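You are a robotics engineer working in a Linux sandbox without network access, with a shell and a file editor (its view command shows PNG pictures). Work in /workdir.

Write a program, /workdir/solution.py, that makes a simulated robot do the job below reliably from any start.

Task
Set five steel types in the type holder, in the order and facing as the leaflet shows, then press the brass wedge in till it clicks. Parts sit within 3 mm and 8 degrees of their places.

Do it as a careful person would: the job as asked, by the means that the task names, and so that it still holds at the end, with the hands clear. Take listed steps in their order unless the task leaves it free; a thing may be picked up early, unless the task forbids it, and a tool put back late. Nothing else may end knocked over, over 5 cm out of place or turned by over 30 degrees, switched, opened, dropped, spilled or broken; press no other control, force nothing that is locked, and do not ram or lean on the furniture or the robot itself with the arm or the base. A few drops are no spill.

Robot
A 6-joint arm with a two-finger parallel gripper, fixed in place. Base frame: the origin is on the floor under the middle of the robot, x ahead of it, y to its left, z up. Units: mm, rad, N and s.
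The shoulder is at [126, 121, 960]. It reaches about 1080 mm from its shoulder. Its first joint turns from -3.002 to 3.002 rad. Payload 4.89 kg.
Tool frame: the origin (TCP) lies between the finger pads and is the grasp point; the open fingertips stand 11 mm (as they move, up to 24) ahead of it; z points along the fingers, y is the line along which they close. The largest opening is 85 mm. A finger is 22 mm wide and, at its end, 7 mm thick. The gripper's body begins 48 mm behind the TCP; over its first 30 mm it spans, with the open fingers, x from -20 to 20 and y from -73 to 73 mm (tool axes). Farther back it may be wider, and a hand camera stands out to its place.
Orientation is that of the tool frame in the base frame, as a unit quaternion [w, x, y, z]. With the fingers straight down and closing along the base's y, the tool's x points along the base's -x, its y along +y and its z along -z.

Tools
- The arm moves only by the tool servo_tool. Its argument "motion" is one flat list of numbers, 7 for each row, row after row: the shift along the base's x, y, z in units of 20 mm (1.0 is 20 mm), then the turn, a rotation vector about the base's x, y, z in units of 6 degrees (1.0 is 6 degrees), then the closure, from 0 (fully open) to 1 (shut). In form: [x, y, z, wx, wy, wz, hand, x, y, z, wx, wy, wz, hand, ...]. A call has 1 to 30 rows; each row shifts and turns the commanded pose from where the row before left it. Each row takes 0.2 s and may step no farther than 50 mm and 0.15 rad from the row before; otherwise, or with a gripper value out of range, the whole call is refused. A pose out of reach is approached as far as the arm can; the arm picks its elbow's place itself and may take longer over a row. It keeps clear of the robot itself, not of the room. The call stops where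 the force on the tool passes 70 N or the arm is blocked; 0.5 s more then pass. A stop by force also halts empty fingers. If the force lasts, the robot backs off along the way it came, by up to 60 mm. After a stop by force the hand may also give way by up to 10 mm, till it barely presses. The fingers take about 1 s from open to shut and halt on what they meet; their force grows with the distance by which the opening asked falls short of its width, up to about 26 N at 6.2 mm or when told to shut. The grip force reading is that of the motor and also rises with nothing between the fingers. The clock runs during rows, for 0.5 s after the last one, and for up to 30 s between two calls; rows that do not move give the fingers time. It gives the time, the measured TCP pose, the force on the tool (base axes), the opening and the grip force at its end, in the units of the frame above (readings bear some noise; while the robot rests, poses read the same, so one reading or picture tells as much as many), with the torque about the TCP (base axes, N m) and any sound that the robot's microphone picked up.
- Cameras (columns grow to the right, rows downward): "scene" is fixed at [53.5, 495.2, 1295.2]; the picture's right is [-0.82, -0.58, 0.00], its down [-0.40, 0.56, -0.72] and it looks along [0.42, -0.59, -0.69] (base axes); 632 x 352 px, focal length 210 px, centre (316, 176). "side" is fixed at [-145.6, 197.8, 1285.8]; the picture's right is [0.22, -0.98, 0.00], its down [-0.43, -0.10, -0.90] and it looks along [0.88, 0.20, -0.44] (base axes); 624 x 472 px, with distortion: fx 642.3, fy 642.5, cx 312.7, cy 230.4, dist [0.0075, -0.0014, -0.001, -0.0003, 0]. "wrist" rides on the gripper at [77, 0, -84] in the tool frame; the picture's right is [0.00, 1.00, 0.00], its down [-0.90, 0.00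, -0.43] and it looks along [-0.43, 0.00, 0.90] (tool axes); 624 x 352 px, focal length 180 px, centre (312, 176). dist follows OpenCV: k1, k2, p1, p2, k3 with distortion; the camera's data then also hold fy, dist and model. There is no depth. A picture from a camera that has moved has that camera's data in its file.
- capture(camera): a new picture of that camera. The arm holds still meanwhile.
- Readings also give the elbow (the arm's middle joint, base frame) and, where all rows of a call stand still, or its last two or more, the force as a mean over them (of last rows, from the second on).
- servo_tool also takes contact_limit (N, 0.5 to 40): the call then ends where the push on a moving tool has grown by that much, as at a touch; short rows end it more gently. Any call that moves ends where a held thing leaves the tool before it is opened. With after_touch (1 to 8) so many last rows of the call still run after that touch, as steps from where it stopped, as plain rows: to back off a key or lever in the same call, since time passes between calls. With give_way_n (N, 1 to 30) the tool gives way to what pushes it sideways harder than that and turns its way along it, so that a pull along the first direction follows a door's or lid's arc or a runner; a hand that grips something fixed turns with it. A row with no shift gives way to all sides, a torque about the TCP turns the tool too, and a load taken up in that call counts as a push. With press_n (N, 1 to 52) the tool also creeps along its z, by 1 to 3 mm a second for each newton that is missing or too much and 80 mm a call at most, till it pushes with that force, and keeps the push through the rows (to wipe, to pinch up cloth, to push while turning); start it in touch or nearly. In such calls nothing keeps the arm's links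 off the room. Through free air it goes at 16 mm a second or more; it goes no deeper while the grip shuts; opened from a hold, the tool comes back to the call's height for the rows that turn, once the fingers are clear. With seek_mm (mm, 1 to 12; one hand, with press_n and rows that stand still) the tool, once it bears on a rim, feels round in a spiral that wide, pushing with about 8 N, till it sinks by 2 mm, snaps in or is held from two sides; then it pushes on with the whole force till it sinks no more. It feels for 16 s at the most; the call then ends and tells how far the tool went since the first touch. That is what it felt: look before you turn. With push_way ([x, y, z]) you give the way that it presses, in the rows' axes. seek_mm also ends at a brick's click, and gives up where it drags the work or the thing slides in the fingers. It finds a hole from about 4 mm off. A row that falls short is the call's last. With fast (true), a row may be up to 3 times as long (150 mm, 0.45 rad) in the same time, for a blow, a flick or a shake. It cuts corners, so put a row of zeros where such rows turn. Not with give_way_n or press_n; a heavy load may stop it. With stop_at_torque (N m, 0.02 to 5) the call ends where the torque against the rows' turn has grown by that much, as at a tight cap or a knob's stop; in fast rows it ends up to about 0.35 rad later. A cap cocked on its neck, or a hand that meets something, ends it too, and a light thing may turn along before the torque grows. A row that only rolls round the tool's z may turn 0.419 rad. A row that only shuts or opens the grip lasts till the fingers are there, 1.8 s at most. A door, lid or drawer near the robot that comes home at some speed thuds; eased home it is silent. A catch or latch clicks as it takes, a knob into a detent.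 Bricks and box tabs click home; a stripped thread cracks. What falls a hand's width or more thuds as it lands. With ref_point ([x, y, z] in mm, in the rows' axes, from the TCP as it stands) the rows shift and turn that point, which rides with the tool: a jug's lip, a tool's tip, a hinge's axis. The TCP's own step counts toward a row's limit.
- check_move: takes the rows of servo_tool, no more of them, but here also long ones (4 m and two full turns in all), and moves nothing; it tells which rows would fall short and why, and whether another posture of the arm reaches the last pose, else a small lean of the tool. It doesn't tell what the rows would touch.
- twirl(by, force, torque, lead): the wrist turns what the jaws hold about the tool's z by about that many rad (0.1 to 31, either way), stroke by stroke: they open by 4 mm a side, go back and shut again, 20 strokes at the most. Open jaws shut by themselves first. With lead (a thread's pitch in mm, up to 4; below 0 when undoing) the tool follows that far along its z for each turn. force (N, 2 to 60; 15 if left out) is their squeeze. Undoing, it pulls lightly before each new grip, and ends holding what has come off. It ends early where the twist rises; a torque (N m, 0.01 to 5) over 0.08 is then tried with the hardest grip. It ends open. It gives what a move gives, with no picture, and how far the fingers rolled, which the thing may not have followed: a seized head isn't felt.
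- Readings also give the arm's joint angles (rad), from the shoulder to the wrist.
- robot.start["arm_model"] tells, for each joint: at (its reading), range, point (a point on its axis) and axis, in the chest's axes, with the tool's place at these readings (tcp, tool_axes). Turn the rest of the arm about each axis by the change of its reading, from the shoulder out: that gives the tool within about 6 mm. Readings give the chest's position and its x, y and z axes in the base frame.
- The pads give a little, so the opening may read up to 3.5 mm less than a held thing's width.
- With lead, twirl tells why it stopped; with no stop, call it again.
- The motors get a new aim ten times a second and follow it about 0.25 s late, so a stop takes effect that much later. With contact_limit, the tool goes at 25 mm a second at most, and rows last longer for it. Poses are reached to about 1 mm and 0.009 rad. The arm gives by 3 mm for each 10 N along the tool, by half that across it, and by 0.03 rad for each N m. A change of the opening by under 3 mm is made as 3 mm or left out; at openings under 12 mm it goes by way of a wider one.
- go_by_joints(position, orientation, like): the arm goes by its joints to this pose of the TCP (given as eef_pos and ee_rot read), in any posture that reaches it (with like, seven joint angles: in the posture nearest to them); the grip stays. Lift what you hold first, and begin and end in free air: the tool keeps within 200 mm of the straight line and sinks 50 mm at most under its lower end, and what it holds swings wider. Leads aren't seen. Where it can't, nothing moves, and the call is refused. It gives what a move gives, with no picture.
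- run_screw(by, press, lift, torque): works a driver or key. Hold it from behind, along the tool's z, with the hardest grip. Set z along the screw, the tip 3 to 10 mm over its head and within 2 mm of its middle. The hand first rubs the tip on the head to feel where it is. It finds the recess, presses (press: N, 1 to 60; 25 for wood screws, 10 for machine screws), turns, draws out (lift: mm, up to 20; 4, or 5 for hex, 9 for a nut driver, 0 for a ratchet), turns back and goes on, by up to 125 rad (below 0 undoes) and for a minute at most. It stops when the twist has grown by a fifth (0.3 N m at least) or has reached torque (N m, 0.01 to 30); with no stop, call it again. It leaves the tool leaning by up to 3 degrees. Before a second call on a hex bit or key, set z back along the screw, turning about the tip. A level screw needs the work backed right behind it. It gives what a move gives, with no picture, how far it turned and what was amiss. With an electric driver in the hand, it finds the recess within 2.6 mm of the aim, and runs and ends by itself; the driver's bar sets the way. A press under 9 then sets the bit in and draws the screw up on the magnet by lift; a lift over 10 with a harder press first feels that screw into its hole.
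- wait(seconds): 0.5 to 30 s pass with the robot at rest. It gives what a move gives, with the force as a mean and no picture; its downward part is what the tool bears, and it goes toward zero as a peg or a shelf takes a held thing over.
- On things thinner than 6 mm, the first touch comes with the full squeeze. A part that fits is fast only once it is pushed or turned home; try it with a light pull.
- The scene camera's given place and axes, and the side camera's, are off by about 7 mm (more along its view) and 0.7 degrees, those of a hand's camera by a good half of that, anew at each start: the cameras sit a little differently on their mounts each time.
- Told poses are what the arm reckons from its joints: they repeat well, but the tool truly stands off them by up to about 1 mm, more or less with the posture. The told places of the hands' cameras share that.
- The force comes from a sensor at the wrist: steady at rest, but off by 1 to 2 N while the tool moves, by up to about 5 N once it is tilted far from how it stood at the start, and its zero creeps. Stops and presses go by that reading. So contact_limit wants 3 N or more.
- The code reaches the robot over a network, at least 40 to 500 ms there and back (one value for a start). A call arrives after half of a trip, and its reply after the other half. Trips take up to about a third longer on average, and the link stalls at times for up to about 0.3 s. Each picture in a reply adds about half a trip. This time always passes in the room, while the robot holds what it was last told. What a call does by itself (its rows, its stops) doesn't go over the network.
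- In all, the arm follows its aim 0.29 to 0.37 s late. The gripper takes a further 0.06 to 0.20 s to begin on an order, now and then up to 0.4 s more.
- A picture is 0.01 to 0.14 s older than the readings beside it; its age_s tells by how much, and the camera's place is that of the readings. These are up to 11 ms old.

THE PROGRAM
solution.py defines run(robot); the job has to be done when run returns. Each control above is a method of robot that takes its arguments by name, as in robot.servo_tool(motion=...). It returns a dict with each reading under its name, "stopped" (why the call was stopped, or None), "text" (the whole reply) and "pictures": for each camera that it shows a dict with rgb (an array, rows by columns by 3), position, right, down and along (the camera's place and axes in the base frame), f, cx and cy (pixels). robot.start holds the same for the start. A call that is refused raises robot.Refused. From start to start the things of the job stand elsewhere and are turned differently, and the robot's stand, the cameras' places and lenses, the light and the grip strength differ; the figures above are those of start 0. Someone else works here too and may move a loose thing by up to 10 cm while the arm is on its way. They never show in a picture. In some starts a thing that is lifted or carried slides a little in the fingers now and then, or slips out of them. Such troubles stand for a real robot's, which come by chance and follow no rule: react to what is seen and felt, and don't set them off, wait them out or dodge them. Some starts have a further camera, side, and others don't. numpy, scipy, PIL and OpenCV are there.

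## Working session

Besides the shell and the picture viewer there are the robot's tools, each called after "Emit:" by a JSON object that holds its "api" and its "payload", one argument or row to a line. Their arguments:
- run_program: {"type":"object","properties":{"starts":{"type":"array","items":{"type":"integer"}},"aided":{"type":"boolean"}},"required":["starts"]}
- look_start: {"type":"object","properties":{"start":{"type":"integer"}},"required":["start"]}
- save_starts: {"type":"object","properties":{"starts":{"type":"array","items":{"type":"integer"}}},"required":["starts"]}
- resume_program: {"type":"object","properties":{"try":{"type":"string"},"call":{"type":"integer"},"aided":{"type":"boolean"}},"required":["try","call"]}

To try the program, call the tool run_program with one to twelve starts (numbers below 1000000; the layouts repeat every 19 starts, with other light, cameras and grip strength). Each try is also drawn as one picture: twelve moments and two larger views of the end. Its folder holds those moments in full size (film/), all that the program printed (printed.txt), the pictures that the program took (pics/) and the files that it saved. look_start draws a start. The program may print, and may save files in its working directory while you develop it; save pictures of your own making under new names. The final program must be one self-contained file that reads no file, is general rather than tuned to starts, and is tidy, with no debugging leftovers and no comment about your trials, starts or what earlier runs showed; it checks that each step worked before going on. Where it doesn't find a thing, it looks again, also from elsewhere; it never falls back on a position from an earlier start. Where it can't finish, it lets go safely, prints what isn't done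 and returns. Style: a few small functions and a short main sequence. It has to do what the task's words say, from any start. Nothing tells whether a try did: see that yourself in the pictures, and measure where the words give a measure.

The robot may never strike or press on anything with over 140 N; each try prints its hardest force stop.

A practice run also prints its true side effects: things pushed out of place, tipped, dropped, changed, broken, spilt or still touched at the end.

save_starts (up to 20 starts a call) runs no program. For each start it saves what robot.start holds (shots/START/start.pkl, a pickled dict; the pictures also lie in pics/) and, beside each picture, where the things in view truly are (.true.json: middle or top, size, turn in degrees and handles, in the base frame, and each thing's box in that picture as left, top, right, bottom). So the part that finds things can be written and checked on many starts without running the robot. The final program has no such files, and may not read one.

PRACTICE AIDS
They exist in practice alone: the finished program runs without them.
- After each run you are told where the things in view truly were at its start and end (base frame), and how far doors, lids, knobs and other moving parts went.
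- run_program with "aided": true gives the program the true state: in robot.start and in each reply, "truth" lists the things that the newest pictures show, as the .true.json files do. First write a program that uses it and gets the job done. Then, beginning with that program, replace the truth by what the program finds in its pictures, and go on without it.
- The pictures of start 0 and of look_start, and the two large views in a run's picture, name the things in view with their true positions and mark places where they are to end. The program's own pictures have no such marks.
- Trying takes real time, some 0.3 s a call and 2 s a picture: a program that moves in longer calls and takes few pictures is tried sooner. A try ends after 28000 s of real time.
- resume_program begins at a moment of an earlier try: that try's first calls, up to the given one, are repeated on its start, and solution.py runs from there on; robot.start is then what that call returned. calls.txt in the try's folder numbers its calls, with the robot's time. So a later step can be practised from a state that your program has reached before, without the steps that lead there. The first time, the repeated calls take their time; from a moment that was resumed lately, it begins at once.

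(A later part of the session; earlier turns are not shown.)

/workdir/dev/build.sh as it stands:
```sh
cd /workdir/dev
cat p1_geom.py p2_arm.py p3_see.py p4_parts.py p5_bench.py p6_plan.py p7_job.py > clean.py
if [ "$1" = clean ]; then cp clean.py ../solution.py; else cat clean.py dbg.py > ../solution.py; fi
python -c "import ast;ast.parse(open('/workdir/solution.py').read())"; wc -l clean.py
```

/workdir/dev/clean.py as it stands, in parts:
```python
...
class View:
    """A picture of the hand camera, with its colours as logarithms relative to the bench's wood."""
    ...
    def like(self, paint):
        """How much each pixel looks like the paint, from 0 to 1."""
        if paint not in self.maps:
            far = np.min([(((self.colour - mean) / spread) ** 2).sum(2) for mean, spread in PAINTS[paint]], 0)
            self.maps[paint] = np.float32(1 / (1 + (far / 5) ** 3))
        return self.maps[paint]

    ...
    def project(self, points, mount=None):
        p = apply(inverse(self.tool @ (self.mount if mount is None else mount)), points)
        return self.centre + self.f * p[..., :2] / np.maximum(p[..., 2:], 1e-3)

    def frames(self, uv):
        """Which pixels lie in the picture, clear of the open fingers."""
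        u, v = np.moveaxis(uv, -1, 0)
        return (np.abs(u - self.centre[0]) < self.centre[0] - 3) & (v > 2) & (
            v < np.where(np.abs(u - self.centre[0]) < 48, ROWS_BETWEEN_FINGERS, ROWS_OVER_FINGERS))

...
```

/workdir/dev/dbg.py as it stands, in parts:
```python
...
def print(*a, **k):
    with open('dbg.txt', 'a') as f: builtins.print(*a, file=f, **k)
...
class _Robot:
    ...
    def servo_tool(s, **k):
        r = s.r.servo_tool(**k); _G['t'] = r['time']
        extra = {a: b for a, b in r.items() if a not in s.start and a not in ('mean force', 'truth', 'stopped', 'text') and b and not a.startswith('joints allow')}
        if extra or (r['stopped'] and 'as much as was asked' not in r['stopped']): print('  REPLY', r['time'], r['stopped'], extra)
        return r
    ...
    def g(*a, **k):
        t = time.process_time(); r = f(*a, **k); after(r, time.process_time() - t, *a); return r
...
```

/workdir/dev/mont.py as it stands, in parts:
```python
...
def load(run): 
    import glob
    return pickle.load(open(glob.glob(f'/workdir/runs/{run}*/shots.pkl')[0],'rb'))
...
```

```bash
cd /workdir; for s in 1 3 4 7; do echo == $s; grep -v "^press\|^ *File\|^ *[~^]\+$" runs/012_start$s/dbg.txt | cut -c1-170 | tail -n +2 | grep -v "^  \(white\|blue\|green\|yellow\|red\|brass\) \["; done; for s in 0 2 6 9 11; do echo == $s; grep  "TRUTH\|REPLY\|False\|seat=False\|^the\|found\|END" runs/012_start$s/dbg.txt | cut -c1-170; grep press runs/012_start$s/dbg.txt | tail -1; done
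```

```text
== 1
  found white e1.4 blue e1.4 green e1.4 yellow e1.5 red e1.5 brass e1.1
survey 12 [680.  452.9 741.3] -0.0 mount [ 1.4 -0.4 -2.4 -0.8  0.   0.1] cpu 20
  inspect True white e1.5 score 0.41 yaw err -0 [127.4 115.5  24. ] pic 21
  plan white seat=True cost -1.6 w14 tilt 10/10 tip [1.6 0.  5.4] goal [-36.   0.  44.] cpu 1
  REPLY 134.5 stopped in row 18: the force on the tool changed by as much as was asked; the commanded pose now lies on the row's line, as far along as the tool got {'stop
  in hand err [-0.8  0.  -0.9] tilt 1 yaw 0.0 w 14.0 pic 23
  short -0.0
  REPLY 137.7 stopped in row 6: the force on the tool changed by as much as was asked; the commanded pose now lies on the row's line, as far along as the tool got {'stopp
  at [1.1 0.6 1.1]
  inspect True blue e1.4 score 0.38 yaw err -0 [111.2 -83.5  24. ] pic 26
  plan blue seat=False cost -3.0 w14 tilt 0/0 tip [  0.  -0. -11.] goal [-105. -150.   24.] cpu 6
  REPLY 187.8 stopped in row 22: the force on the tool changed by as much as was asked; the commanded pose now lies on the row's line, as far along as the tool got {'stop
  in hand err [-0.2 -0.9 -2.6] tilt 0 yaw 0.0 w 14.0 pic 28
  short 1.6
  at [ -83.3 -150.4  -18.4]
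  inspect True blue e1.3 score 0.34 yaw err 0 [-105.2 -150.7   24. ] pic 31
  plan None blue
Traceback (most recent call last):
<run_path>.Trouble: the blue part cannot be gripped

END t 204.5 pics 31 cpu 33 
== 3
  found white e1.4 blue e1.2 green e1.7 yellow e0.6 red e1.0 brass e297.9
survey 12 [680.4 502.1 740.4] -0.0 mount [-1.3  1.6  0.7  0.   0.2 -0.1] cpu 19
  inspect True white e1.3 score 0.37 yaw err -0 [-111.8  131.9   24. ] pic 20
  plan white seat=True cost -2.4 w14 tilt 0/0 tip [-0.  0.  3.] goal [-36.   0.  44.] cpu 1
  REPLY 121.0 stopped in row 18: the force on the tool changed by as much as was asked; the commanded pose now lies on the row's line, as far along as the tool got {'stop
  in hand err [-0.9  0.5 -1.6] tilt 0 yaw 0.0 w 13.9 pic 22
  short 0.6
  REPLY 124.6 stopped in row 9: the force on the tool changed by as much as was asked; the commanded pose now lies on the row's line, as far along as the tool got {'stopp
  at [-0.3  0.1  1.8]
  inspect True blue e1.1 score 0.41 yaw err -0 [108.2 144.2  24. ] pic 25
  plan blue seat=True cost 1.9 w14 tilt 20/20 tip [6.2 0.  5.4] goal [-22.   0.  44.] cpu 1
  REPLY 156.8 stopped in row 5: the held thing left the tool; the commanded pose is now the measured one {'stopped in row 5': 'the held thing left the tool; the commanded
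the part was lost on lifting it 0.0
  found blue e1.1 green e1.5 yellow e0.6 red e0.9 brass e298.1
  inspect True blue e1.3 score 0.42 yaw err 0 [108.4 144.1  24. ] pic 41
  plan blue seat=True cost 1.9 w14 tilt 20/20 tip [6.2 0.  5.4] goal [-22.   0.  44.] cpu 1
  REPLY 257.3 stopped in row 18: the force on the tool changed by as much as was asked; the commanded pose now lies on the row's line, as far along as the tool got {'stop
  in hand err [-0.3  0.5 -1.6] tilt 3 yaw 0.0 w 13.9 pic 43
  short 1.7
  REPLY 260.8 stopped in row 9: the force on the tool changed by as much as was asked; the commanded pose now lies on the row's line, as far along as the tool got {'stopp
  at [0.4 0.5 2.9]
  inspect True green e1.5 score 0.37 yaw err -0 [111.2 -97.4  24. ] pic 46
  plan green seat=True cost -0.6 w14 tilt 0/0 tip [9. 0. 3.] goal [-8.  0. 44.] cpu 1
  REPLY 309.8 stopped in row 17: the force on the tool changed by as much as was asked; the commanded pose now lies on the row's line, as far along as the tool got {'stop
  in hand err [ 0.2  1.1 -1.2] tilt 1 yaw 0.0 w 13.9 pic 48
  short 0.3
  REPLY 313.2 stopped in row 8: the force on the tool changed by as much as was asked; the commanded pose now lies on the row's line, as far along as the tool got {'stopp
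  at [-0.8 -0.   1.7]
  inspect True yellow e0.6 score 0.29 yaw err 0 [-49.  115.7  24. ] pic 51
  plan yellow seat=True cost -1.5 w14 tilt 0/0 tip [6. 0. 3.] goal [ 6. -0. 44.] cpu 1
  REPLY 356.3 stopped in row 17: the force on the tool changed by as much as was asked; the commanded pose now lies on the row's line, as far along as the tool got {'stop
  in hand err [ 0.3  0.7 -0.8] tilt 0 yaw 1.0 w 13.9 pic 53
  short 0.0
  REPLY 359.8 stopped in row 9: the force on the tool changed by as much as was asked; the commanded pose now lies on the row's line, as far along as the tool got {'stopp
  at [-0.8  0.4  1.4]
  inspect True red e0.8 score 0.35 yaw err -0 [ 119.9 -149.6   24. ] pic 56
  plan red seat=True cost -1.4 w14 tilt 0/0 tip [6. 0. 3.] goal [20.  0. 44.] cpu 2
  REPLY 398.7 stopped in row 18: the force on the tool changed by as much as was asked; the commanded pose now lies on the row's line, as far along as the tool got {'stop
  in hand err [ 0.2 -0.  -1. ] tilt 0 yaw 0.0 w 13.9 pic 58
  short 0.3
  REPLY 402.2 stopped in row 9: the force on the tool changed by as much as was asked; the commanded pose now lies on the row's line, as far along as the tool got {'stopp
  at [-0.8  0.2  1.2]
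  inspect True brass e337.2 score 0.11  [-94.6 263.7   6.7] pic 61
  plan None brass
Traceback (most recent call last):
<run_path>.Trouble: the brass part cannot be gripped

END t 420.6 pics 61 cpu 50 
== 4
  found white e194.3 blue e0.6 green e0.4 yellow e0.7 red e0.6 brass e0.8
survey 12 [680.3 403.  740.3] 0.1 mount [ 0.1 -2.4 -0.   0.2  0.2 -0. ] cpu 18
  inspect False white e194.3 score 0.05  [ -0.1 233.4  24.5] pic 20
  found white e195.3 blue e0.6 green e0.4 yellow e1.1 red e0.6 brass e0.7
  inspect False white e195.3 score 0.06  [  0.9 233.9  24.8] pic 35
  found white e211.9 blue e0.6 green e0.6 yellow e0.5 red e0.8 brass e0.6
  inspect False white e211.9 score 0.06 yaw err -172 [-261.3  202.5   24. ] pic 50
  found white e212.5 blue e0.9 green e0.4 yellow e0.4 red e0.5 brass e0.7
  inspect False white e212.5 score 0.06  [-265.3  199.7    7. ] pic 65
Traceback (most recent call last):
<run_path>.Trouble: the white part was not found

END t 314.1 pics 65 cpu 68 
== 7
  found white e0.7 blue e0.6 green e0.5 yellow e0.9 red e0.3 brass e0.8
survey 12 [630.  452.5 739.8] -0.1 mount [ 0.3  1.7 -3.3 -0.  -0.   0.1] cpu 19
  inspect True white e0.7 score 0.40  [ 6.4 64.8  7. ] pic 20
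  plan white seat=False cost 0.1 w14 tilt 10/80 tip [ 2.9  0.  -9.6] goal [   5. -220.   24.] cpu 1
  REPLY 112.0 stopped in row 16: the held thing left the tool; the commanded pose is now the measured one {'stopped in row 16': 'the held thing left the tool; the command
tion.py", line 969, in seat
    carry_out(arm, bench, move)
    short = lower(arm, bench, held, goal)
    r = _lower(arm, bench, held, goal, *a, **k); L = _G['log'][-1]; t = L['truth'].get(_G['held'])
    arm.go(lifted(at, bench, load), bench.shunned(), load)
    raise Trouble("the arm was stopped: " + stop)
<run_path>.Trouble: the arm was stopped: stopped in row 16: the held thing left the tool; the commanded pose is now the measured one

END t 112.0 pics 21 cpu 22 
== 0
  found white e1.6 blue e1.6 green e1.9 yellow e1.6 red e1.6 brass e1.4
  REPLY 117.5 stopped in row 18: the force on the tool changed by as much as was asked; the commanded pose now lies on the row's line, as far along as the tool got {'stop
  REPLY 120.8 stopped in row 8: the force on the tool changed by as much as was asked; the commanded pose now lies on the row's line, as far along as the tool got {'stopp
  plan blue seat=False cost -2.0 w14 tilt 0/0 tip [  0.  12. -15.] goal [ -65. -190.   24.] cpu 1
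  REPLY 159.8 stopped in row 23: the force on the tool changed by as much as was asked; the commanded pose now lies on the row's line, as far along as the tool got {'stop
  REPLY 198.5 stopped in row 18: the force on the tool changed by as much as was asked; the commanded pose now lies on the row's line, as far along as the tool got {'stop
  REPLY 201.8 stopped in row 8: the force on the tool changed by as much as was asked; the commanded pose now lies on the row's line, as far along as the tool got {'stopp
  REPLY 245.3 stopped in row 18: the force on the tool changed by as much as was asked; the commanded pose now lies on the row's line, as far along as the tool got {'stop
  REPLY 248.9 stopped in row 9: the force on the tool changed by as much as was asked; the commanded pose now lies on the row's line, as far along as the tool got {'stopp
  REPLY 289.2 stopped in row 18: the force on the tool changed by as much as was asked; the commanded pose now lies on the row's line, as far along as the tool got {'stop
  REPLY 292.6 stopped in row 8: the force on the tool changed by as much as was asked; the commanded pose now lies on the row's line, as far along as the tool got {'stopp
  REPLY 337.5 stopped in row 18: the force on the tool changed by as much as was asked; the commanded pose now lies on the row's line, as far along as the tool got {'stop
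  REPLY 340.8 stopped in row 8: the force on the tool changed by as much as was asked; the commanded pose now lies on the row's line, as far along as the tool got {'stopp
  REPLY 384.4 stopped in row 17: the force on the tool changed by as much as was asked; the commanded pose now lies on the row's line, as far along as the tool got {'stop
  REPLY 397.8 stopped in row 17: the force on the tool changed by as much as was asked; the commanded pose now lies on the row's line, as far along as the tool got {'stop
  REPLY 406.0 None {'heard': 'snap'}
END t 422.5 pics 56 cpu 39 
press [[37.4  0.1 94.7]] [-2. -1. 16.]
== 2
  found white e0.9 blue e0.4 green e0.4 yellow e0.5 red e0.4 brass e0.7
  REPLY 128.1 stopped in row 18: the force on the tool changed by as much as was asked; the commanded pose now lies on the row's line, as far along as the tool got {'stop
  REPLY 131.4 stopped in row 7: the force on the tool changed by as much as was asked; the commanded pose now lies on the row's line, as far along as the tool got {'stopp
  REPLY 174.9 stopped in row 18: the force on the tool changed by as much as was asked; the commanded pose now lies on the row's line, as far along as the tool got {'stop
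  REPLY 178.6 stopped in row 9: the force on the tool changed by as much as was asked; the commanded pose now lies on the row's line, as far along as the tool got {'stopp
  REPLY 217.8 stopped in row 18: the force on the tool changed by as much as was asked; the commanded pose now lies on the row's line, as far along as the tool got {'stop
  REPLY 221.5 stopped in row 9: the force on the tool changed by as much as was asked; the commanded pose now lies on the row's line, as far along as the tool got {'stopp
  REPLY 269.8 stopped in row 18: the force on the tool changed by as much as was asked; the commanded pose now lies on the row's line, as far along as the tool got {'stop
  REPLY 273.3 stopped in row 7: the force on the tool changed by as much as was asked; the commanded pose now lies on the row's line, as far along as the tool got {'stopp
  REPLY 315.1 stopped in row 18: the force on the tool changed by as much as was asked; the commanded pose now lies on the row's line, as far along as the tool got {'stop
  REPLY 318.9 stopped in row 9: the force on the tool changed by as much as was asked; the commanded pose now lies on the row's line, as far along as the tool got {'stopp
  plan brass seat=False cost -2.0 w22 tilt 0/0 tip [ 4.   0.  17.4] goal [-195.  -170.     6.7] cpu 1
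  REPLY 370.1 stopped in row 22: the force on the tool changed by as much as was asked; the commanded pose now lies on the row's line, as far along as the tool got {'stop
  REPLY 418.2 stopped in row 17: the force on the tool changed by as much as was asked; the commanded pose now lies on the row's line, as far along as the tool got {'stop
  REPLY 430.8 stopped in row 16: the force on the tool changed by as much as was asked; the commanded pose now lies on the row's line, as far along as the tool got {'stop
  REPLY 441.0 None {'heard': 'snap'}
END t 457.8 pics 55 cpu 36 
press [[37.9 -0.2 95.6]] [-1.4 -0.4 16.2]
== 6
  found white e272.5 blue e1.6 green e1.8 yellow e1.8 red e1.8 brass e1.2
  inspect False white e272.5 score 0.09  [ -7.9 235.1  21.4] pic 20
  found white e271.9 blue e1.6 green e1.9 yellow e2.1 red e1.8 brass e1.2
  inspect False white e271.9 score 0.08  [ -4.  234.9  21.1] pic 35
  found white e1.9 blue e1.5 green e1.8 yellow e1.8 red e1.5 brass e1.3
  REPLY 258.0 stopped in row 18: the force on the tool changed by as much as was asked; the commanded pose now lies on the row's line, as far along as the tool got {'stop
  REPLY 261.2 stopped in row 6: the force on the tool changed by as much as was asked; the commanded pose now lies on the row's line, as far along as the tool got {'stopp
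  REPLY 310.3 stopped in row 18: the force on the tool changed by as much as was asked; the commanded pose now lies on the row's line, as far along as the tool got {'stop
  REPLY 313.8 stopped in row 8: the force on the tool changed by as much as was asked; the commanded pose now lies on the row's line, as far along as the tool got {'stopp
  REPLY 362.4 stopped in row 18: the force on the tool changed by as much as was asked; the commanded pose now lies on the row's line, as far along as the tool got {'stop
  REPLY 365.7 stopped in row 8: the force on the tool changed by as much as was asked; the commanded pose now lies on the row's line, as far along as the tool got {'stopp
  REPLY 405.3 stopped in row 18: the force on the tool changed by as much as was asked; the commanded pose now lies on the row's line, as far along as the tool got {'stop
  REPLY 408.8 stopped in row 9: the force on the tool changed by as much as was asked; the commanded pose now lies on the row's line, as far along as the tool got {'stopp
  REPLY 448.3 stopped in row 18: the force on the tool changed by as much as was asked; the commanded pose now lies on the row's line, as far along as the tool got {'stop
  REPLY 451.7 stopped in row 8: the force on the tool changed by as much as was asked; the commanded pose now lies on the row's line, as far along as the tool got {'stopp
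  REPLY 494.1 stopped in row 18: the force on the tool changed by as much as was asked; the commanded pose now lies on the row's line, as far along as the tool got {'stop
  REPLY 507.3 stopped in row 17: the force on the tool changed by as much as was asked; the commanded pose now lies on the row's line, as far along as the tool got {'stop
  REPLY 515.8 None {'heard': 'snap'}
END t 532.0 pics 80 cpu 65 
press [[38.8  0.3 96.5]] [-2.1 -1.9 14.3]
== 9
  found white e1.5 blue e1.1 green e1.4 yellow e1.0 red e1.5 brass e1.4
  REPLY 113.6 stopped in row 18: the force on the tool changed by as much as was asked; the commanded pose now lies on the row's line, as far along as the tool got {'stop
  REPLY 116.5 stopped in row 6: the force on the tool changed by as much as was asked; the commanded pose now lies on the row's line, as far along as the tool got {'stopp
  REPLY 151.9 stopped in row 18: the force on the tool changed by as much as was asked; the commanded pose now lies on the row's line, as far along as the tool got {'stop
  REPLY 155.2 stopped in row 8: the force on the tool changed by as much as was asked; the commanded pose now lies on the row's line, as far along as the tool got {'stopp
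  REPLY 194.8 stopped in row 18: the force on the tool changed by as much as was asked; the commanded pose now lies on the row's line, as far along as the tool got {'stop
  REPLY 198.1 stopped in row 8: the force on the tool changed by as much as was asked; the commanded pose now lies on the row's line, as far along as the tool got {'stopp
  REPLY 237.0 stopped in row 18: the force on the tool changed by as much as was asked; the commanded pose now lies on the row's line, as far along as the tool got {'stop
  REPLY 240.3 stopped in row 8: the force on the tool changed by as much as was asked; the commanded pose now lies on the row's line, as far along as the tool got {'stopp
  REPLY 277.4 stopped in row 18: the force on the tool changed by as much as was asked; the commanded pose now lies on the row's line, as far along as the tool got {'stop
  REPLY 280.5 stopped in row 7: the force on the tool changed by as much as was asked; the commanded pose now lies on the row's line, as far along as the tool got {'stopp
  plan brass seat=False cost 4.3 w52 tilt 20/20 tip [0.  6.6 0. ] goal [ -95.  -120.     6.7] cpu 0
  REPLY 332.9 stopped in row 23: the force on the tool changed by as much as was asked; the commanded pose now lies on the row's line, as far along as the tool got {'stop
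  REPLY 377.6 stopped in row 18: the force on the tool changed by as much as was asked; the commanded pose now lies on the row's line, as far along as the tool got {'stop
  REPLY 390.4 stopped in row 16: the force on the tool changed by as much as was asked; the commanded pose now lies on the row's line, as far along as the tool got {'stop
  REPLY 398.5 None {'heard': 'snap'}
END t 414.5 pics 55 cpu 36 
press [[37.6  0.4 95.6]] [-2.4 -2.  17. ]
== 11
  found white e0.3 blue e0.7 green e0.5 yellow e0.9 red e1.3 brass e0.2
  REPLY 115.4 stopped in row 18: the force on the tool changed by as much as was asked; the commanded pose now lies on the row's line, as far along as the tool got {'stop
  REPLY 118.9 stopped in row 9: the force on the tool changed by as much as was asked; the commanded pose now lies on the row's line, as far along as the tool got {'stopp
  REPLY 166.0 stopped in row 18: the force on the tool changed by as much as was asked; the commanded pose now lies on the row's line, as far along as the tool got {'stop
  REPLY 169.5 stopped in row 9: the force on the tool changed by as much as was asked; the commanded pose now lies on the row's line, as far along as the tool got {'stopp
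  REPLY 207.6 stopped in row 17: the force on the tool changed by as much as was asked; the commanded pose now lies on the row's line, as far along as the tool got {'stop
  REPLY 211.2 stopped in row 9: the force on the tool changed by as much as was asked; the commanded pose now lies on the row's line, as far along as the tool got {'stopp
  REPLY 250.1 stopped in row 17: the force on the tool changed by as much as was asked; the commanded pose now lies on the row's line, as far along as the tool got {'stop
  REPLY 253.5 stopped in row 8: the force on the tool changed by as much as was asked; the commanded pose now lies on the row's line, as far along as the tool got {'stopp
  REPLY 289.8 stopped in row 18: the force on the tool changed by as much as was asked; the commanded pose now lies on the row's line, as far along as the tool got {'stop
  REPLY 293.2 stopped in row 8: the force on the tool changed by as much as was asked; the commanded pose now lies on the row's line, as far along as the tool got {'stopp
  REPLY 340.9 stopped in row 18: the force on the tool changed by as much as was asked; the commanded pose now lies on the row's line, as far along as the tool got {'stop
  REPLY 353.6 stopped in row 16: the force on the tool changed by as much as was asked; the commanded pose now lies on the row's line, as far along as the tool got {'stop
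  REPLY 361.6 None {'heard': 'snap'}
END t 377.5 pics 50 cpu 34 
press [[38.3 -0.6 95.8]] [-1.4 -1.5 15.9]
```

```bash
cd /workdir/dev && python - <<'E'
s=open('dbg.py').read()
s=s.replace("and not a.startswith('joints allow')}","and not a.startswith(('joints allow', 'stopped'))}").replace("print('  REPLY', r['time'], r['stopped'], extra)","print('  REPLY', r['time'], (r['stopped'] or '')[:60], extra)")
open('dbg.py','w').write(s)
E
sh build.sh
```

```text
1003 clean.py
```

Emit:
{"api": "run_program", "payload": {
  "starts": [8,10,12,13,14,15,16,17,18],
  "aided": true
}}

```text
start 8: the program ran to its end; ended at 394 s after 179 calls; force stops 0; side effects: none; picture: runs/013_start8/film.png
truly, at the start (base frame, mm): white steel type middle [802.0, 294.0, 764.0], turned -141.0 degrees; blue steel type middle [637.0, 175.0, 764.0], turned 119.0 degrees; green steel type middle [670.0, 320.0, 764.0], turned 2.0 degrees; yellow steel type middle [633.0, 399.0, 764.0], turned 157.0 degrees; red steel type middle [580.0, 196.0, 764.0], turned -156.0 degrees; brass wedge middle [691.0, 379.0, 747.0], turned 31.0 degrees; bearing roller middle [327.0, 498.0, 756.0], turned -45.0 degrees; bearing roller middle [356.0, 468.0, 756.0], turned -45.0 degrees; bearing roller middle [355.0, 526.0, 756.0], turned -45.0 degrees; bearing roller middle [385.0, 496.0, 756.0], turned -45.0 degrees; roller block middle [370.0, 511.0, 746.0], turned -45.0 degrees; bearing roller middle [383.0, 554.0, 756.0], turned -45.0 degrees; bearing roller middle [413.0, 525.0, 756.0], turned -45.0 degrees; purple steel type middle [530.0, 455.0, 770.0], turned -45.0 degrees; black end plate middle [444.0, 607.0, 744.0], turned 135.0 degrees; type block middle [529.0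, 423.0, 751.0], turned -45.0 degrees
truly, at the end (base frame, mm): white steel type middle [599.0, 325.0, 784.0], turned -45.0 degrees; blue steel type middle [609.0, 315.0, 784.0], turned -45.0 degrees; green steel type middle [619.0, 305.0, 784.0], turned -45.0 degrees; yellow steel type middle [628.0, 295.0, 784.0], turned -45.0 degrees; red steel type middle [638.0, 285.0, 784.0], turned -45.0 degrees; brass wedge middle [650.0, 274.0, 786.0], turned -45.0 degrees; wedge block middle [734.0, 338.0, 752.0], turned -45.0 degrees; type block middle [748.0, 204.0, 751.0], turned -45.0 degrees; orange steel type middle [747.0, 171.0, 770.0], turned -45.0 degrees; pink steel type middle [781.0, 205.0, 770.0], turned -135.0 degrees; type block middle [529.0, 423.0, 751.0], turned -45.0 degrees; purple steel type middle [530.0, 455.0, 770.0], turned -45.0 degrees; leaflet middle [864.0, 450.0, 873.0], turned -48.0 degrees; bearing roller middle [413.0, 525.0, 756.0], turned -45.0 degrees; bearing roller middle [385.0, 496.0, 756.0], turned -45.0 degrees; bearing roller middle [356.0, 468.0, 756.0], turned -45.0 degrees

start 10: the program ran to its end; ended at 20 s after 10 calls; force stops 0; side effects: none; picture: runs/013_start10/film.png
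truly, at the start (base frame, mm): white steel type middle [488.0, -602.0, 764.0], turned -69.0 degrees; blue steel type middle [372.0, -647.0, 772.0], turned 130.0 degrees; green steel type middle [437.0, -669.0, 772.0], turned -94.0 degrees; yellow steel type middle [346.0, -803.0, 764.0], turned 39.0 degrees; red steel type middle [264.0, -748.0, 764.0], turned -130.0 degrees; brass wedge middle [546.0, -628.0, 747.0], turned -44.0 degrees; bearing roller middle [333.0, -371.0, 756.0], turned -90.0 degrees; bearing roller middle [333.0, -329.0, 756.0], turned -90.0 degrees; bearing roller middle [373.0, -371.0, 756.0], turned -90.0 degrees; purple steel type middle [447.0, -503.0, 770.0], turned -90.0 degrees; roller block middle [373.0, -350.0, 746.0], turned -90.0 degrees; bearing roller middle [413.0, -371.0, 756.0], turned -90.0 degrees; type block middle [423.0, -525.0, 751.0], turned -90.0 degrees; bearing roller middle [413.0, -329.0, 756.0], turned -90.0 degrees
truly, at the end (base frame, mm): white steel type middle [488.0, -602.0, 764.0], turned -69.0 degrees; blue steel type middle [372.0, -647.0, 772.0], turned 130.0 degrees; green steel type middle [437.0, -669.0, 772.0], turned -94.0 degrees; yellow steel type middle [346.0, -803.0, 764.0], turned 39.0 degrees; red steel type middle [264.0, -748.0, 764.0], turned -130.0 degrees; brass wedge middle [546.0, -628.0, 747.0], turned -44.0 degrees
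  raise Trouble("the arm was stopped: " + stop)
<run_path>.Trouble: the arm was stopped: fell short

start 12: the program ran to its end; ended at 473 s after 194 calls; force stops 0; side effects: none; picture: runs/013_start12/film.png
truly, at the start (base frame, mm): white steel type middle [652.0, 456.0, 764.0], turned 47.0 degrees; blue steel type middle [618.0, 425.0, 764.0], turned -42.0 degrees; green steel type middle [606.0, 690.0, 764.0], turned -141.0 degrees; yellow steel type middle [780.0, 473.0, 764.0], turned -143.0 degrees; red steel type middle [653.0, 635.0, 764.0], turned -132.0 degrees; brass wedge middle [536.0, 678.0, 747.0], turned -74.0 degrees; bearing roller middle [379.0, 483.0, 756.0], turned 0.0 degrees; bearing roller middle [421.0, 483.0, 756.0], turned 0.0 degrees; bearing roller middle [379.0, 523.0, 756.0], turned 0.0 degrees; bearing roller middle [421.0, 523.0, 756.0], turned 0.0 degrees; roller block middle [400.0, 523.0, 746.0], turned 0.0 degrees; flanged inner race middle [150.0, 498.0, 758.0], turned 0.0 degrees; bearing roller middle [379.0, 563.0, 756.0], turned 0.0 degrees; bearing roller middle [421.0, 563.0, 756.0], turned 0.0 degrees; brass cage middle [155.0, 598.0, 749.0], turned 10.0 degrees; steel tyre middle [70.0, 553.0, 752.0], turned 0.0 degrees
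truly, at the end (base frame, mm): white steel type middle [715.0, 553.0, 767.0], turned 8.0 degrees; blue steel type middle [696.0, 553.0, 798.0], turned 0.0 degrees; green steel type middle [710.0, 552.0, 798.0], turned 0.0 degrees; yellow steel type middle [724.0, 552.0, 798.0], turned 1.0 degrees; red steel type middle [746.0, 553.0, 784.0], turned 0.0 degrees; brass wedge middle [766.0, 553.0, 786.0], turned 180.0 degrees; wedge block middle [780.0, 658.0, 752.0], turned 0.0 degrees; type block middle [885.0, 573.0, 751.0], turned 0.0 degrees; orange steel type middle [907.0, 549.0, 770.0], turned 0.0 degrees; pink steel type middle [907.0, 597.0, 770.0], turned -90.0 degrees; type block middle [575.0, 573.0, 751.0], turned 0.0 degrees; purple steel type middle [553.0, 597.0, 770.0], turned 0.0 degrees; leaflet middle [736.0, 842.0, 873.0], turned -7.0 degrees; bearing roller middle [421.0, 563.0, 756.0], turned 0.0 degrees; bearing roller middle [421.0, 523.0, 756.0], turned 0.0 degrees; bearing roller middle [421.0, 483.0, 756.0], turned 0.0 degrees

start 13: the program ran to its end; ended at 17 s after 8 calls; force stops 0; side effects: none; picture: runs/013_start13/film.png
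truly, at the start (base frame, mm): white steel type middle [574.0, 655.0, 764.0], turned 176.0 degrees; blue steel type middle [810.0, 682.0, 764.0], turned -21.0 degrees; green steel type middle [628.0, 651.0, 764.0], turned 158.0 degrees; yellow steel type middle [761.0, 489.0, 764.0], turned 120.0 degrees; red steel type middle [706.0, 480.0, 764.0], turned -51.0 degrees; brass wedge middle [508.0, 671.0, 747.0], turned -166.0 degrees; steel tyre middle [20.0, 553.0, 752.0], turned 0.0 degrees; flanged inner race middle [100.0, 498.0, 758.0], turned 0.0 degrees; brass cage middle [105.0, 598.0, 749.0], turned 10.0 degrees; bearing roller middle [329.0, 483.0, 756.0], turned 0.0 degrees; bearing roller middle [329.0, 523.0, 756.0], turned 0.0 degrees
truly, at the end (base frame, mm): white steel type middle [574.0, 655.0, 764.0], turned 176.0 degrees; blue steel type middle [810.0, 682.0, 764.0], turned -21.0 degrees; green steel type middle [628.0, 651.0, 764.0], turned 158.0 degrees; yellow steel type middle [761.0, 489.0, 764.0], turned 120.0 degrees; red steel type middle [706.0, 480.0, 764.0], turned -51.0 degrees; brass wedge middle [508.0, 671.0, 747.0], turned -166.0 degrees
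  raise Trouble("the arm was stopped: " + stop)
<run_path>.Trouble: the arm was stopped: fell short

start 14: the program ran to its end; ended at 480 s after 189 calls; force stops 0; side effects: none; picture: runs/013_start14/film.png
truly, at the start (base frame, mm): white steel type middle [491.0, 385.0, 764.0], turned 105.0 degrees; blue steel type middle [708.0, 368.0, 764.0], turned -72.0 degrees; green steel type middle [460.0, 563.0, 764.0], turned 50.0 degrees; yellow steel type middle [616.0, 552.0, 764.0], turned 152.0 degrees; red steel type middle [694.0, 381.0, 747.0], turned 58.0 degrees; brass wedge middle [574.0, 349.0, 747.0], turned -43.0 degrees; purple steel type middle [453.0, 497.0, 770.0], turned 0.0 degrees; bearing roller middle [321.0, 383.0, 756.0], turned 0.0 degrees; bearing roller middle [321.0, 423.0, 756.0], turned 0.0 degrees; type block middle [475.0, 473.0, 751.0], turned 0.0 degrees; bearing roller middle [321.0, 463.0, 756.0], turned 0.0 degrees; bearing roller middle [279.0, 383.0, 756.0], turned 0.0 degrees; roller block middle [300.0, 423.0, 746.0], turned 0.0 degrees; bearing roller middle [279.0, 423.0, 756.0], turned 0.0 degrees; bearing roller middle [279.0, 463.0, 756.0], turned 0.0 degrees; black end plate middle [285.0, 543.0, 744.0], turned 180.0 degrees
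truly, at the end (base frame, mm): white steel type middle [594.0, 452.0, 784.0], turned 0.0 degrees; blue steel type middle [608.0, 453.0, 784.0], turned 0.0 degrees; green steel type middle [622.0, 453.0, 784.0], turned 0.0 degrees; yellow steel type middle [636.0, 453.0, 784.0], turned 0.0 degrees; red steel type middle [650.0, 453.0, 784.0], turned 0.0 degrees; brass wedge middle [666.0, 453.0, 786.0], turned 180.0 degrees; wedge block middle [680.0, 558.0, 752.0], turned 0.0 degrees; type block middle [785.0, 473.0, 751.0], turned 0.0 degrees; orange steel type middle [807.0, 449.0, 770.0], turned 0.0 degrees; pink steel type middle [807.0, 497.0, 770.0], turned -90.0 degrees; type block middle [475.0, 473.0, 751.0], turned 0.0 degrees; purple steel type middle [453.0, 497.0, 770.0], turned 0.0 degrees; leaflet middle [680.0, 709.0, 873.0], turned -1.0 degrees; bearing roller middle [321.0, 463.0, 756.0], turned 0.0 degrees; bearing roller middle [321.0, 423.0, 756.0], turned 0.0 degrees; bearing roller middle [321.0, 383.0, 756.0], turned 0.0 degrees

start 15: the program ran to its end; ended at 420 s after 174 calls; force stops 0; side effects: none; picture: runs/013_start15/film.png
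truly, at the start (base frame, mm): white steel type middle [610.0, 311.0, 764.0], turned -155.0 degrees; blue steel type middle [917.0, 500.0, 764.0], turned -143.0 degrees; green steel type middle [678.0, 502.0, 764.0], turned 18.0 degrees; yellow steel type middle [814.0, 251.0, 764.0], turned 66.0 degrees; red steel type middle [717.0, 498.0, 764.0], turned -102.0 degrees; brass wedge middle [749.0, 283.0, 747.0], turned 75.0 degrees; bearing roller middle [379.0, 373.0, 756.0], turned 0.0 degrees; bearing roller middle [379.0, 333.0, 756.0], turned 0.0 degrees; bearing roller middle [379.0, 413.0, 756.0], turned 0.0 degrees; bearing roller middle [421.0, 373.0, 756.0], turned 0.0 degrees; bearing roller middle [421.0, 333.0, 756.0], turned 0.0 degrees; roller block middle [400.0, 373.0, 746.0], turned 0.0 degrees; bearing roller middle [421.0, 413.0, 756.0], turned 0.0 degrees; flanged inner race middle [150.0, 348.0, 758.0], turned 0.0 degrees; brass cage middle [155.0, 448.0, 749.0], turned 10.0 degrees; black end plate middle [385.0, 493.0, 744.0], turned 180.0 degrees
truly, at the end (base frame, mm): white steel type middle [694.0, 403.0, 784.0], turned 0.0 degrees; blue steel type middle [708.0, 403.0, 784.0], turned 0.0 degrees; green steel type middle [722.0, 403.0, 784.0], turned 0.0 degrees; yellow steel type middle [736.0, 402.0, 784.0], turned 0.0 degrees; red steel type middle [750.0, 403.0, 784.0], turned 0.0 degrees; brass wedge middle [766.0, 403.0, 786.0], turned 180.0 degrees; wedge block middle [780.0, 508.0, 752.0], turned 0.0 degrees; type block middle [885.0, 423.0, 751.0], turned 0.0 degrees; orange steel type middle [907.0, 399.0, 770.0], turned 0.0 degrees; pink steel type middle [907.0, 447.0, 770.0], turned -90.0 degrees; type block middle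 [575.0, 423.0, 751.0], turned 0.0 degrees; purple steel type middle [553.0, 447.0, 770.0], turned 0.0 degrees; leaflet middle [816.0, 682.0, 873.0], turned -10.0 degrees; bearing roller middle [421.0, 413.0, 756.0], turned 0.0 degrees; bearing roller middle [421.0, 373.0, 756.0], turned 0.0 degrees; bearing roller middle [421.0, 333.0, 756.0], turned 0.0 degrees

start 16: the program ran to its end; ended at 397 s after 173 calls; force stops 0; side effects: none; picture: runs/013_start16/film.png
truly, at the start (base frame, mm): white steel type middle [694.0, 396.0, 764.0], turned -52.0 degrees; blue steel type middle [511.0, 598.0, 764.0], turned -102.0 degrees; green steel type middle [602.0, 583.0, 764.0], turned 64.0 degrees; yellow steel type middle [740.0, 625.0, 764.0], turned 39.0 degrees; red steel type middle [523.0, 354.0, 764.0], turned 134.0 degrees; brass wedge middle [640.0, 367.0, 747.0], turned 74.0 degrees; bearing roller middle [279.0, 433.0, 756.0], turned 0.0 degrees; bearing roller middle [321.0, 433.0, 756.0], turned 0.0 degrees; bearing roller middle [279.0, 473.0, 756.0], turned 0.0 degrees; bearing roller middle [321.0, 473.0, 756.0], turned 0.0 degrees; roller block middle [300.0, 473.0, 746.0], turned 0.0 degrees; bearing roller middle [279.0, 513.0, 756.0], turned 0.0 degrees; bearing roller middle [321.0, 513.0, 756.0], turned 0.0 degrees; purple steel type middle [453.0, 547.0, 770.0], turned 0.0 degrees; flanged inner race middle [50.0, 448.0, 758.0], turned 0.0 degrees; black end plate middle [285.0, 593.0, 744.0], turned 180.0 degrees
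truly, at the end (base frame, mm): white steel type middle [594.0, 502.0, 784.0], turned 0.0 degrees; blue steel type middle [608.0, 503.0, 784.0], turned 0.0 degrees; green steel type middle [622.0, 503.0, 784.0], turned 0.0 degrees; yellow steel type middle [636.0, 502.0, 784.0], turned 0.0 degrees; red steel type middle [650.0, 503.0, 784.0], turned 0.0 degrees; brass wedge middle [666.0, 503.0, 786.0], turned 180.0 degrees; wedge block middle [680.0, 608.0, 752.0], turned 0.0 degrees; type block middle [785.0, 523.0, 751.0], turned 0.0 degrees; orange steel type middle [807.0, 499.0, 770.0], turned 0.0 degrees; pink steel type middle [807.0, 547.0, 770.0], turned -90.0 degrees; type block middle [475.0, 523.0, 751.0], turned 0.0 degrees; purple steel type middle [453.0, 547.0, 770.0], turned 0.0 degrees; leaflet middle [725.0, 755.0, 873.0], turned 0.0 degrees; bearing roller middle [321.0, 513.0, 756.0], turned 0.0 degrees; bearing roller middle [321.0, 473.0, 756.0], turned 0.0 degrees; bearing roller middle [321.0, 433.0, 756.0], turned 0.0 degrees

start 17: the program ran to its end; ended at 456 s after 196 calls; force stops 0; side effects: none; picture: runs/013_start17/film.png
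truly, at the start (base frame, mm): white steel type middle [772.0, 528.0, 764.0], turned 39.0 degrees; blue steel type middle [741.0, 350.0, 764.0], turned 5.0 degrees; green steel type middle [621.0, 321.0, 764.0], turned -24.0 degrees; yellow steel type middle [647.0, 579.0, 764.0], turned 112.0 degrees; red steel type middle [560.0, 525.0, 764.0], turned -81.0 degrees; brass wedge middle [729.0, 568.0, 747.0], turned -81.0 degrees; flanged inner race middle [200.0, 398.0, 758.0], turned 0.0 degrees; brass cage middle [205.0, 498.0, 749.0], turned 10.0 degrees; bearing roller middle [429.0, 423.0, 756.0], turned 0.0 degrees; bearing roller middle [429.0, 463.0, 756.0], turned 0.0 degrees; bearing roller middle [429.0, 383.0, 756.0], turned 0.0 degrees; steel tyre middle [120.0, 453.0, 752.0], turned 0.0 degrees; roller block middle [450.0, 423.0, 746.0], turned 0.0 degrees; bearing roller middle [471.0, 423.0, 756.0], turned 0.0 degrees; bearing roller middle [471.0, 463.0, 756.0], turned 0.0 degrees; bearing roller middle [471.0, 383.0, 756.0], turned 0.0 degrees
truly, at the end (base frame, mm): white steel type middle [744.0, 453.0, 784.0], turned 0.0 degrees; blue steel type middle [758.0, 453.0, 784.0], turned 0.0 degrees; green steel type middle [772.0, 453.0, 784.0], turned 0.0 degrees; yellow steel type middle [786.0, 453.0, 784.0], turned 0.0 degrees; red steel type middle [800.0, 453.0, 784.0], turned 0.0 degrees; brass wedge middle [816.0, 453.0, 786.0], turned 180.0 degrees; wedge block middle [830.0, 558.0, 752.0], turned 0.0 degrees; type block middle [935.0, 473.0, 751.0], turned 0.0 degrees; orange steel type middle [957.0, 449.0, 770.0], turned 0.0 degrees; pink steel type middle [957.0, 497.0, 770.0], turned -90.0 degrees; type block middle [625.0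, 473.0, 751.0], turned 0.0 degrees; purple steel type middle [603.0, 497.0, 770.0], turned 0.0 degrees; leaflet middle [909.0, 732.0, 873.0], turned 6.0 degrees; bearing roller middle [471.0, 463.0, 756.0], turned 0.0 degrees; bearing roller middle [471.0, 423.0, 756.0], turned 0.0 degrees; bearing roller middle [471.0, 383.0, 756.0], turned 0.0 degrees

start 18: the program ran to its end; ended at 114 s after 52 calls; force stops 0; side effects: none; picture: runs/013_start18/film.png
truly, at the start (base frame, mm): white steel type middle [628.0, 670.0, 764.0], turned -112.0 degrees; blue steel type middle [516.0, 723.0, 764.0], turned -16.0 degrees; green steel type middle [740.0, 463.0, 764.0], turned 81.0 degrees; yellow steel type middle [907.0, 420.0, 764.0], turned 17.0 degrees; red steel type middle [439.0, 581.0, 764.0], turned 156.0 degrees; brass wedge middle [775.0, 387.0, 747.0], turned -140.0 degrees; bearing roller middle [371.0, 483.0, 756.0], turned 0.0 degrees; bearing roller middle [329.0, 483.0, 756.0], turned 0.0 degrees; bearing roller middle [371.0, 523.0, 756.0], turned 0.0 degrees; bearing roller middle [329.0, 523.0, 756.0], turned 0.0 degrees; roller block middle [350.0, 523.0, 746.0], turned 0.0 degrees; bearing roller middle [371.0, 563.0, 756.0], turned 0.0 degrees; bearing roller middle [329.0, 563.0, 756.0], turned 0.0 degrees; purple steel type middle [503.0, 597.0, 770.0], turned 0.0 degrees; type block middle [525.0, 573.0, 751.0], turned 0.0 degrees; black end plate middle [335.0, 643.0, 744.0], turned 180.0 degrees
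truly, at the end (base frame, mm): white steel type middle [629.0, 653.0, 747.0], turned -176.0 degrees; blue steel type middle [516.0, 723.0, 764.0], turned -16.0 degrees; green steel type middle [740.0, 463.0, 764.0], turned 81.0 degrees; yellow steel type middle [907.0, 420.0, 764.0], turned 17.0 degrees; red steel type middle [439.0, 581.0, 764.0], turned 156.0 degrees; brass wedge middle [775.0, 387.0, 747.0], turned -140.0 degrees; wedge block middle [730.0, 658.0, 752.0], turned 0.0 degrees; type block middle [525.0, 573.0, 751.0], turned 0.0 degrees; purple steel type middle [503.0, 597.0, 770.0], turned 0.0 degrees; type block middle [835.0, 573.0, 751.0], turned 0.0 degrees; pink steel type middle [857.0, 597.0, 770.0], turned -90.0 degrees; orange steel type middle [857.0, 549.0, 770.0], turned 0.0 degrees; leaflet middle [798.0, 847.0, 873.0], turned -13.0 degrees; bearing roller middle [371.0, 563.0, 756.0], turned 0.0 degrees; bearing roller middle [371.0, 523.0, 756.0], turned 0.0 degrees; bearing roller middle [371.0, 483.0, 756.0], turned 0.0 degrees
stopped: stopped in row 9: the held thing left the tool; the commanded pose is now the measured one
```

```bash
cd /workdir; for s in 10 13; do echo == $s; grep "File\|Trouble" runs/013_start$s/dbg.txt | cut -c1-100 | tail -4; tail -3 runs/013_start$s/calls.txt | cut -c1-250; done;  for s in 12 18; do echo == $s; grep -v "^press\|^ *File\|^ *[~^]\+$\|^    \|^  at" runs/013_start$s/dbg.txt | cut -c1-120 | tail -n +2 | grep -v "^  \(white\|blue\|green\|yellow\|red\|brass\) \[" | head -24; done; for s in 8 14 15 16 17; do echo == $s; grep  "TRUTH\|REPLY\|inspect False\|seat=False\|^the\|found" runs/013_start$s/dbg.txt | cut -c1-130;  done; echo; cat runs/01[023]*/dbg.txt | grep "in hand" | awk '{print}' | sed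 's/  in hand err //; s/pic.*//' | tr -s ' ' | awk -F'[][]' '{split($2,a," "); m=sqrt(a[1]^2+a[2]^2+a[3]^2); split($3,b," "); if (m>2.6||b[2]>1) print $0}'
```

```text
== 10
  File "solution.py", line 831, in find_holder
  File "solution.py", line 265, in go
    raise Trouble("the arm was stopped: " + stop)
<run_path>.Trouble: the arm was stopped: fell short
8 14.1 s capture
9 16.0 s servo_tool
10 19.7 s servo_tool
== 13
  File "solution.py", line 831, in find_holder
  File "solution.py", line 265, in go
    raise Trouble("the arm was stopped: " + stop)
<run_path>.Trouble: the arm was stopped: fell short
6 9.8 s capture
7 12.0 s servo_tool
8 16.6 s servo_tool
== 12
  found white e1.2 blue e0.2 green e0.7 yellow e0.6 red e0.3 brass e0.8
survey 12 [730.7 552.4 739.8] -0.1 mount [ 0.3  0.   2.6 -0.4  0.4  0.4] cpu 17
  inspect True white e1.3 score 0.36 yaw err 1 [-77.5 -97.4  24. ] pic 20
  plan white seat=True cost -2.4 w14 tilt 0/0 tip [-0.  0.  3.] goal [-36.   0.  44.] cpu 2
  in hand err [-1.1  0.7  1.4] tilt 1 yaw 0.0 w 13.9 pic 22
  short 18.9
  inspect True blue e0.3 score 0.29 yaw err 1 [-112.6 -127.6   24. ] pic 25
  plan blue seat=True cost 0.0 w14 tilt 10/10 tip [4.3 0.  4.4] goal [-22.  -0.  44.] cpu 2
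  in hand err [-0.8  0.6  0.4] tilt 0 yaw 0.0 w 13.9 pic 27
  short 13.7
  inspect True green e0.7 score 0.35 yaw err -0 [-124.7  136.8   24. ] pic 30
  plan green seat=True cost -2.2 w14 tilt 0/0 tip [6. 0. 3.] goal [-8. -0. 44.] cpu 1
  in hand err [-0.8  0.6  1.3] tilt 0 yaw 0.0 w 13.9 pic 32
  short 13.1
  inspect True yellow e0.4 score 0.28 yaw err 0 [ 49.6 -79.7  24. ] pic 35
  plan yellow seat=True cost -2.2 w14 tilt 0/0 tip [6. 0. 3.] goal [ 6.  0. 44.] cpu 1
  in hand err [-0.2  0.1  0.5] tilt 0 yaw 0.0 w 13.9 pic 37
  short 13.7
  inspect True red e0.3 score 0.33 yaw err 1 [-77.8  82.3  24. ] pic 40
  plan red seat=True cost -2.2 w14 tilt 0/0 tip [6. 0. 3.] goal [20. -0. 44.] cpu 1
  in hand err [ 0.   0.7 -0.5] tilt 0 yaw 0.0 w 13.9 pic 42
  short 0.3
  TRUTH moved white steel type [-7.7  0.5 27.2] -> [-15.7   0.5  27.2] 8.0 90 pic 43
  TRUTH moved blue steel type [-27.7   0.5  58.2] -> [-34.7   0.5  58.2] 0.0 0 pic 43
== 18
  found white e1.3 blue e1.7 green e1.6 yellow e1.7 red e1.3 brass e1.2
survey 12 [680.9 552.4 741.2] -0.2 mount [ 5.1  3.  -9.5  0.3 -0.1 -0.2] cpu 16
  inspect True white e1.3 score 0.37 yaw err 0 [-52.9 117.3  24. ] pic 20
  plan white seat=True cost -2.4 w14 tilt 0/0 tip [-0.  0.  3.] goal [-36.   0.  44.] cpu 1
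  REPLY 114.1 stopped in row 9: the held thing left the tool; the commande {}
ution.py", line 969, in seat
<run_path>.Trouble: the arm was stopped: stopped in row 9: the held thing left the tool; the commanded pose is now the m

END t 114.1 pics 21 cpu 20 
== 8
  found white e2.1 blue e2.2 green e1.9 yellow e2.2 red e1.8 brass e1.6
  REPLY 374.1  {'heard': 'snap'}
== 14
  found white e2.0 blue e1.8 green e1.7 yellow e1.8 red e2.2 brass e1.5
  plan red seat=False cost 0.0 w14 tilt 0/90 tip [4. 0. 3.] goal [ -25. -220.   24.] cpu 1
  REPLY 460.1  {'heard': 'snap'}
== 15
  found white e1.7 blue e1.6 green e1.7 yellow e1.9 red e1.7 brass e1.4
  REPLY 401.4  {'heard': 'snap'}
== 16
  found white e1.5 blue e1.4 green e1.3 yellow e1.4 red e1.4 brass e1.2
  REPLY 379.5  {'heard': 'snap'}
== 17
  found white e1.0 blue e1.4 green e1.5 yellow e1.1 red e1.7 brass e1.0
  plan brass seat=False cost -2.0 w22 tilt 0/0 tip [ 4.   0.  17.4] goal [-175.  -210.     6.7] cpu 1
  REPLY 438.1  {'heard': 'snap'}

[-0.2 -0.9 -2.6] tilt 0 yaw 0.0 w 14.0 
[ 3.2 -0.2 -0.8] tilt 85 yaw 179.0 w 22.0 
[-0.3 0.5 -1.6] tilt 3 yaw 0.0 w 13.9 
[-1.7 -1. -1.8] tilt 0 yaw 1.0 w 14.0 
[ 0.1 0.2 -0.1] tilt 91 yaw -5.0 w 52.0 
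[-1. 0.7 -0.5] tilt 90 yaw -82.0 w 22.1 
[ 2.7 -0.2 0.2] tilt 0 yaw -60.0 w 14.0 
[3.1 0.5 0.6] tilt 0 yaw 180.0 w 22.1 
[-1.1 -1.1 0.1] tilt 90 yaw 93.0 w 22.1 
[ 0.4 -0.3 -3.4] tilt 0 yaw -45.0 w 14.1 
[ 0.4 -0.6 -5.2] tilt 1 yaw -45.0 w 14.1 
```

```bash
cd /workdir && python - <<'E'
import glob,pickle,json,numpy as np
for d in sorted(glob.glob('runs/01[023]_start*')):
    st=int(d.split('start')[1]); L=pickle.load(open(d+'/log.pkl','rb'))
    S={}
    for f in glob.glob(f'shots/{st}/**/*.true.json',recursive=True):
        j=json.load(open(f)); j=j if isinstance(j,list) else j.get('things',j)
        for t in j: S[t['name']]=t
    first={}
    for l in L:
        for n,t in l['truth'].items(): first.setdefault(n,(t,l['n']))
    print(st,[(n,np.subtract(t['centre'],S[n]['centre']).round().tolist(),k) for n,(t,k) in first.items() if n in S and np.linalg.norm(np.subtract(t['centre'],S[n]['centre']))>1.5],len([n for n in first if n in S]),end=' | ')
E
```

```text
5 [] 6 | 0 [] 6 | 1 [] 6 | 11 [] 6 | 2 [] 6 | 3 [] 6 | 4 [] 6 | 6 [] 6 | 7 [] 6 | 9 [] 6 | 10 [] 6 | 12 [] 6 | 13 [] 6 | 14 [] 6 | 15 [] 6 | 16 [] 6 | 17 [] 6 | 18 [] 6 | 8 [] 6 | 
```

```bash
cd /workdir/dev && cat > data2.py <<'E'
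import glob,pickle,json,numpy as np,cv2
def load(d):
    L=pickle.load(open(d+'/log.pkl','rb')); F=sorted(glob.glob(d+'/pics/*wrist.png'))[1:]
    assert len(L)==len(F),(d,len(L),len(F))
    for l,f in zip(L,F): l['file']=f
    return L
def pic(l):
    j=json.load(open(l['file'][:-3]+'json')); return dict(rgb=cv2.imread(l['file'])[...,::-1].copy(),f=j['f'],cx=j['cx'],cy=j['cy'])
def groups(L,tag):
    out=[];cur=[]
    for l in L:
        if tag in l['stack']: 
            cur.append(l)
            if tag=='close_views' and len(cur)==3: out.append(cur);cur=[]
        elif cur: out.append(cur);cur=[]
    return out+[cur]*bool(cur)
NAME=lambda n:'brass wedge' if n=='brass' else n+' steel type'
E
cat > t13.py <<'E'
exec(open('clean.py').read())
from data2 import *
import sys
L=load(sys.argv[1]); name=sys.argv[2]; g=groups(L,'overview')[0]; View.mount=L[-1]['mount']; c=np.array(g[-1]['truth'][NAME(name)]['centre'])
tiles=[]
for l in g:
    p=pic(l); v=View(p,l['tool']); uv=v.project([c])[0]
    if not v.frames(uv[None])[0]: continue
    M=np.float32([[4,0,100-4*uv[0]],[0,4,100-4*uv[1]]])
    a=cv2.warpAffine(p['rgb'],M,(200,200),flags=cv2.INTER_CUBIC); b=cv2.warpAffine(np.uint8(255*v.like(name)),M,(200,200))
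    tiles.append(np.vstack([a,np.dstack([b]*3)]))
cv2.imwrite('/tmp/a.png',np.hstack(tiles[:7])[...,::-1]); print(len(tiles))
E
python t13.py ../runs/012_start3 brass
```

```text
8
```

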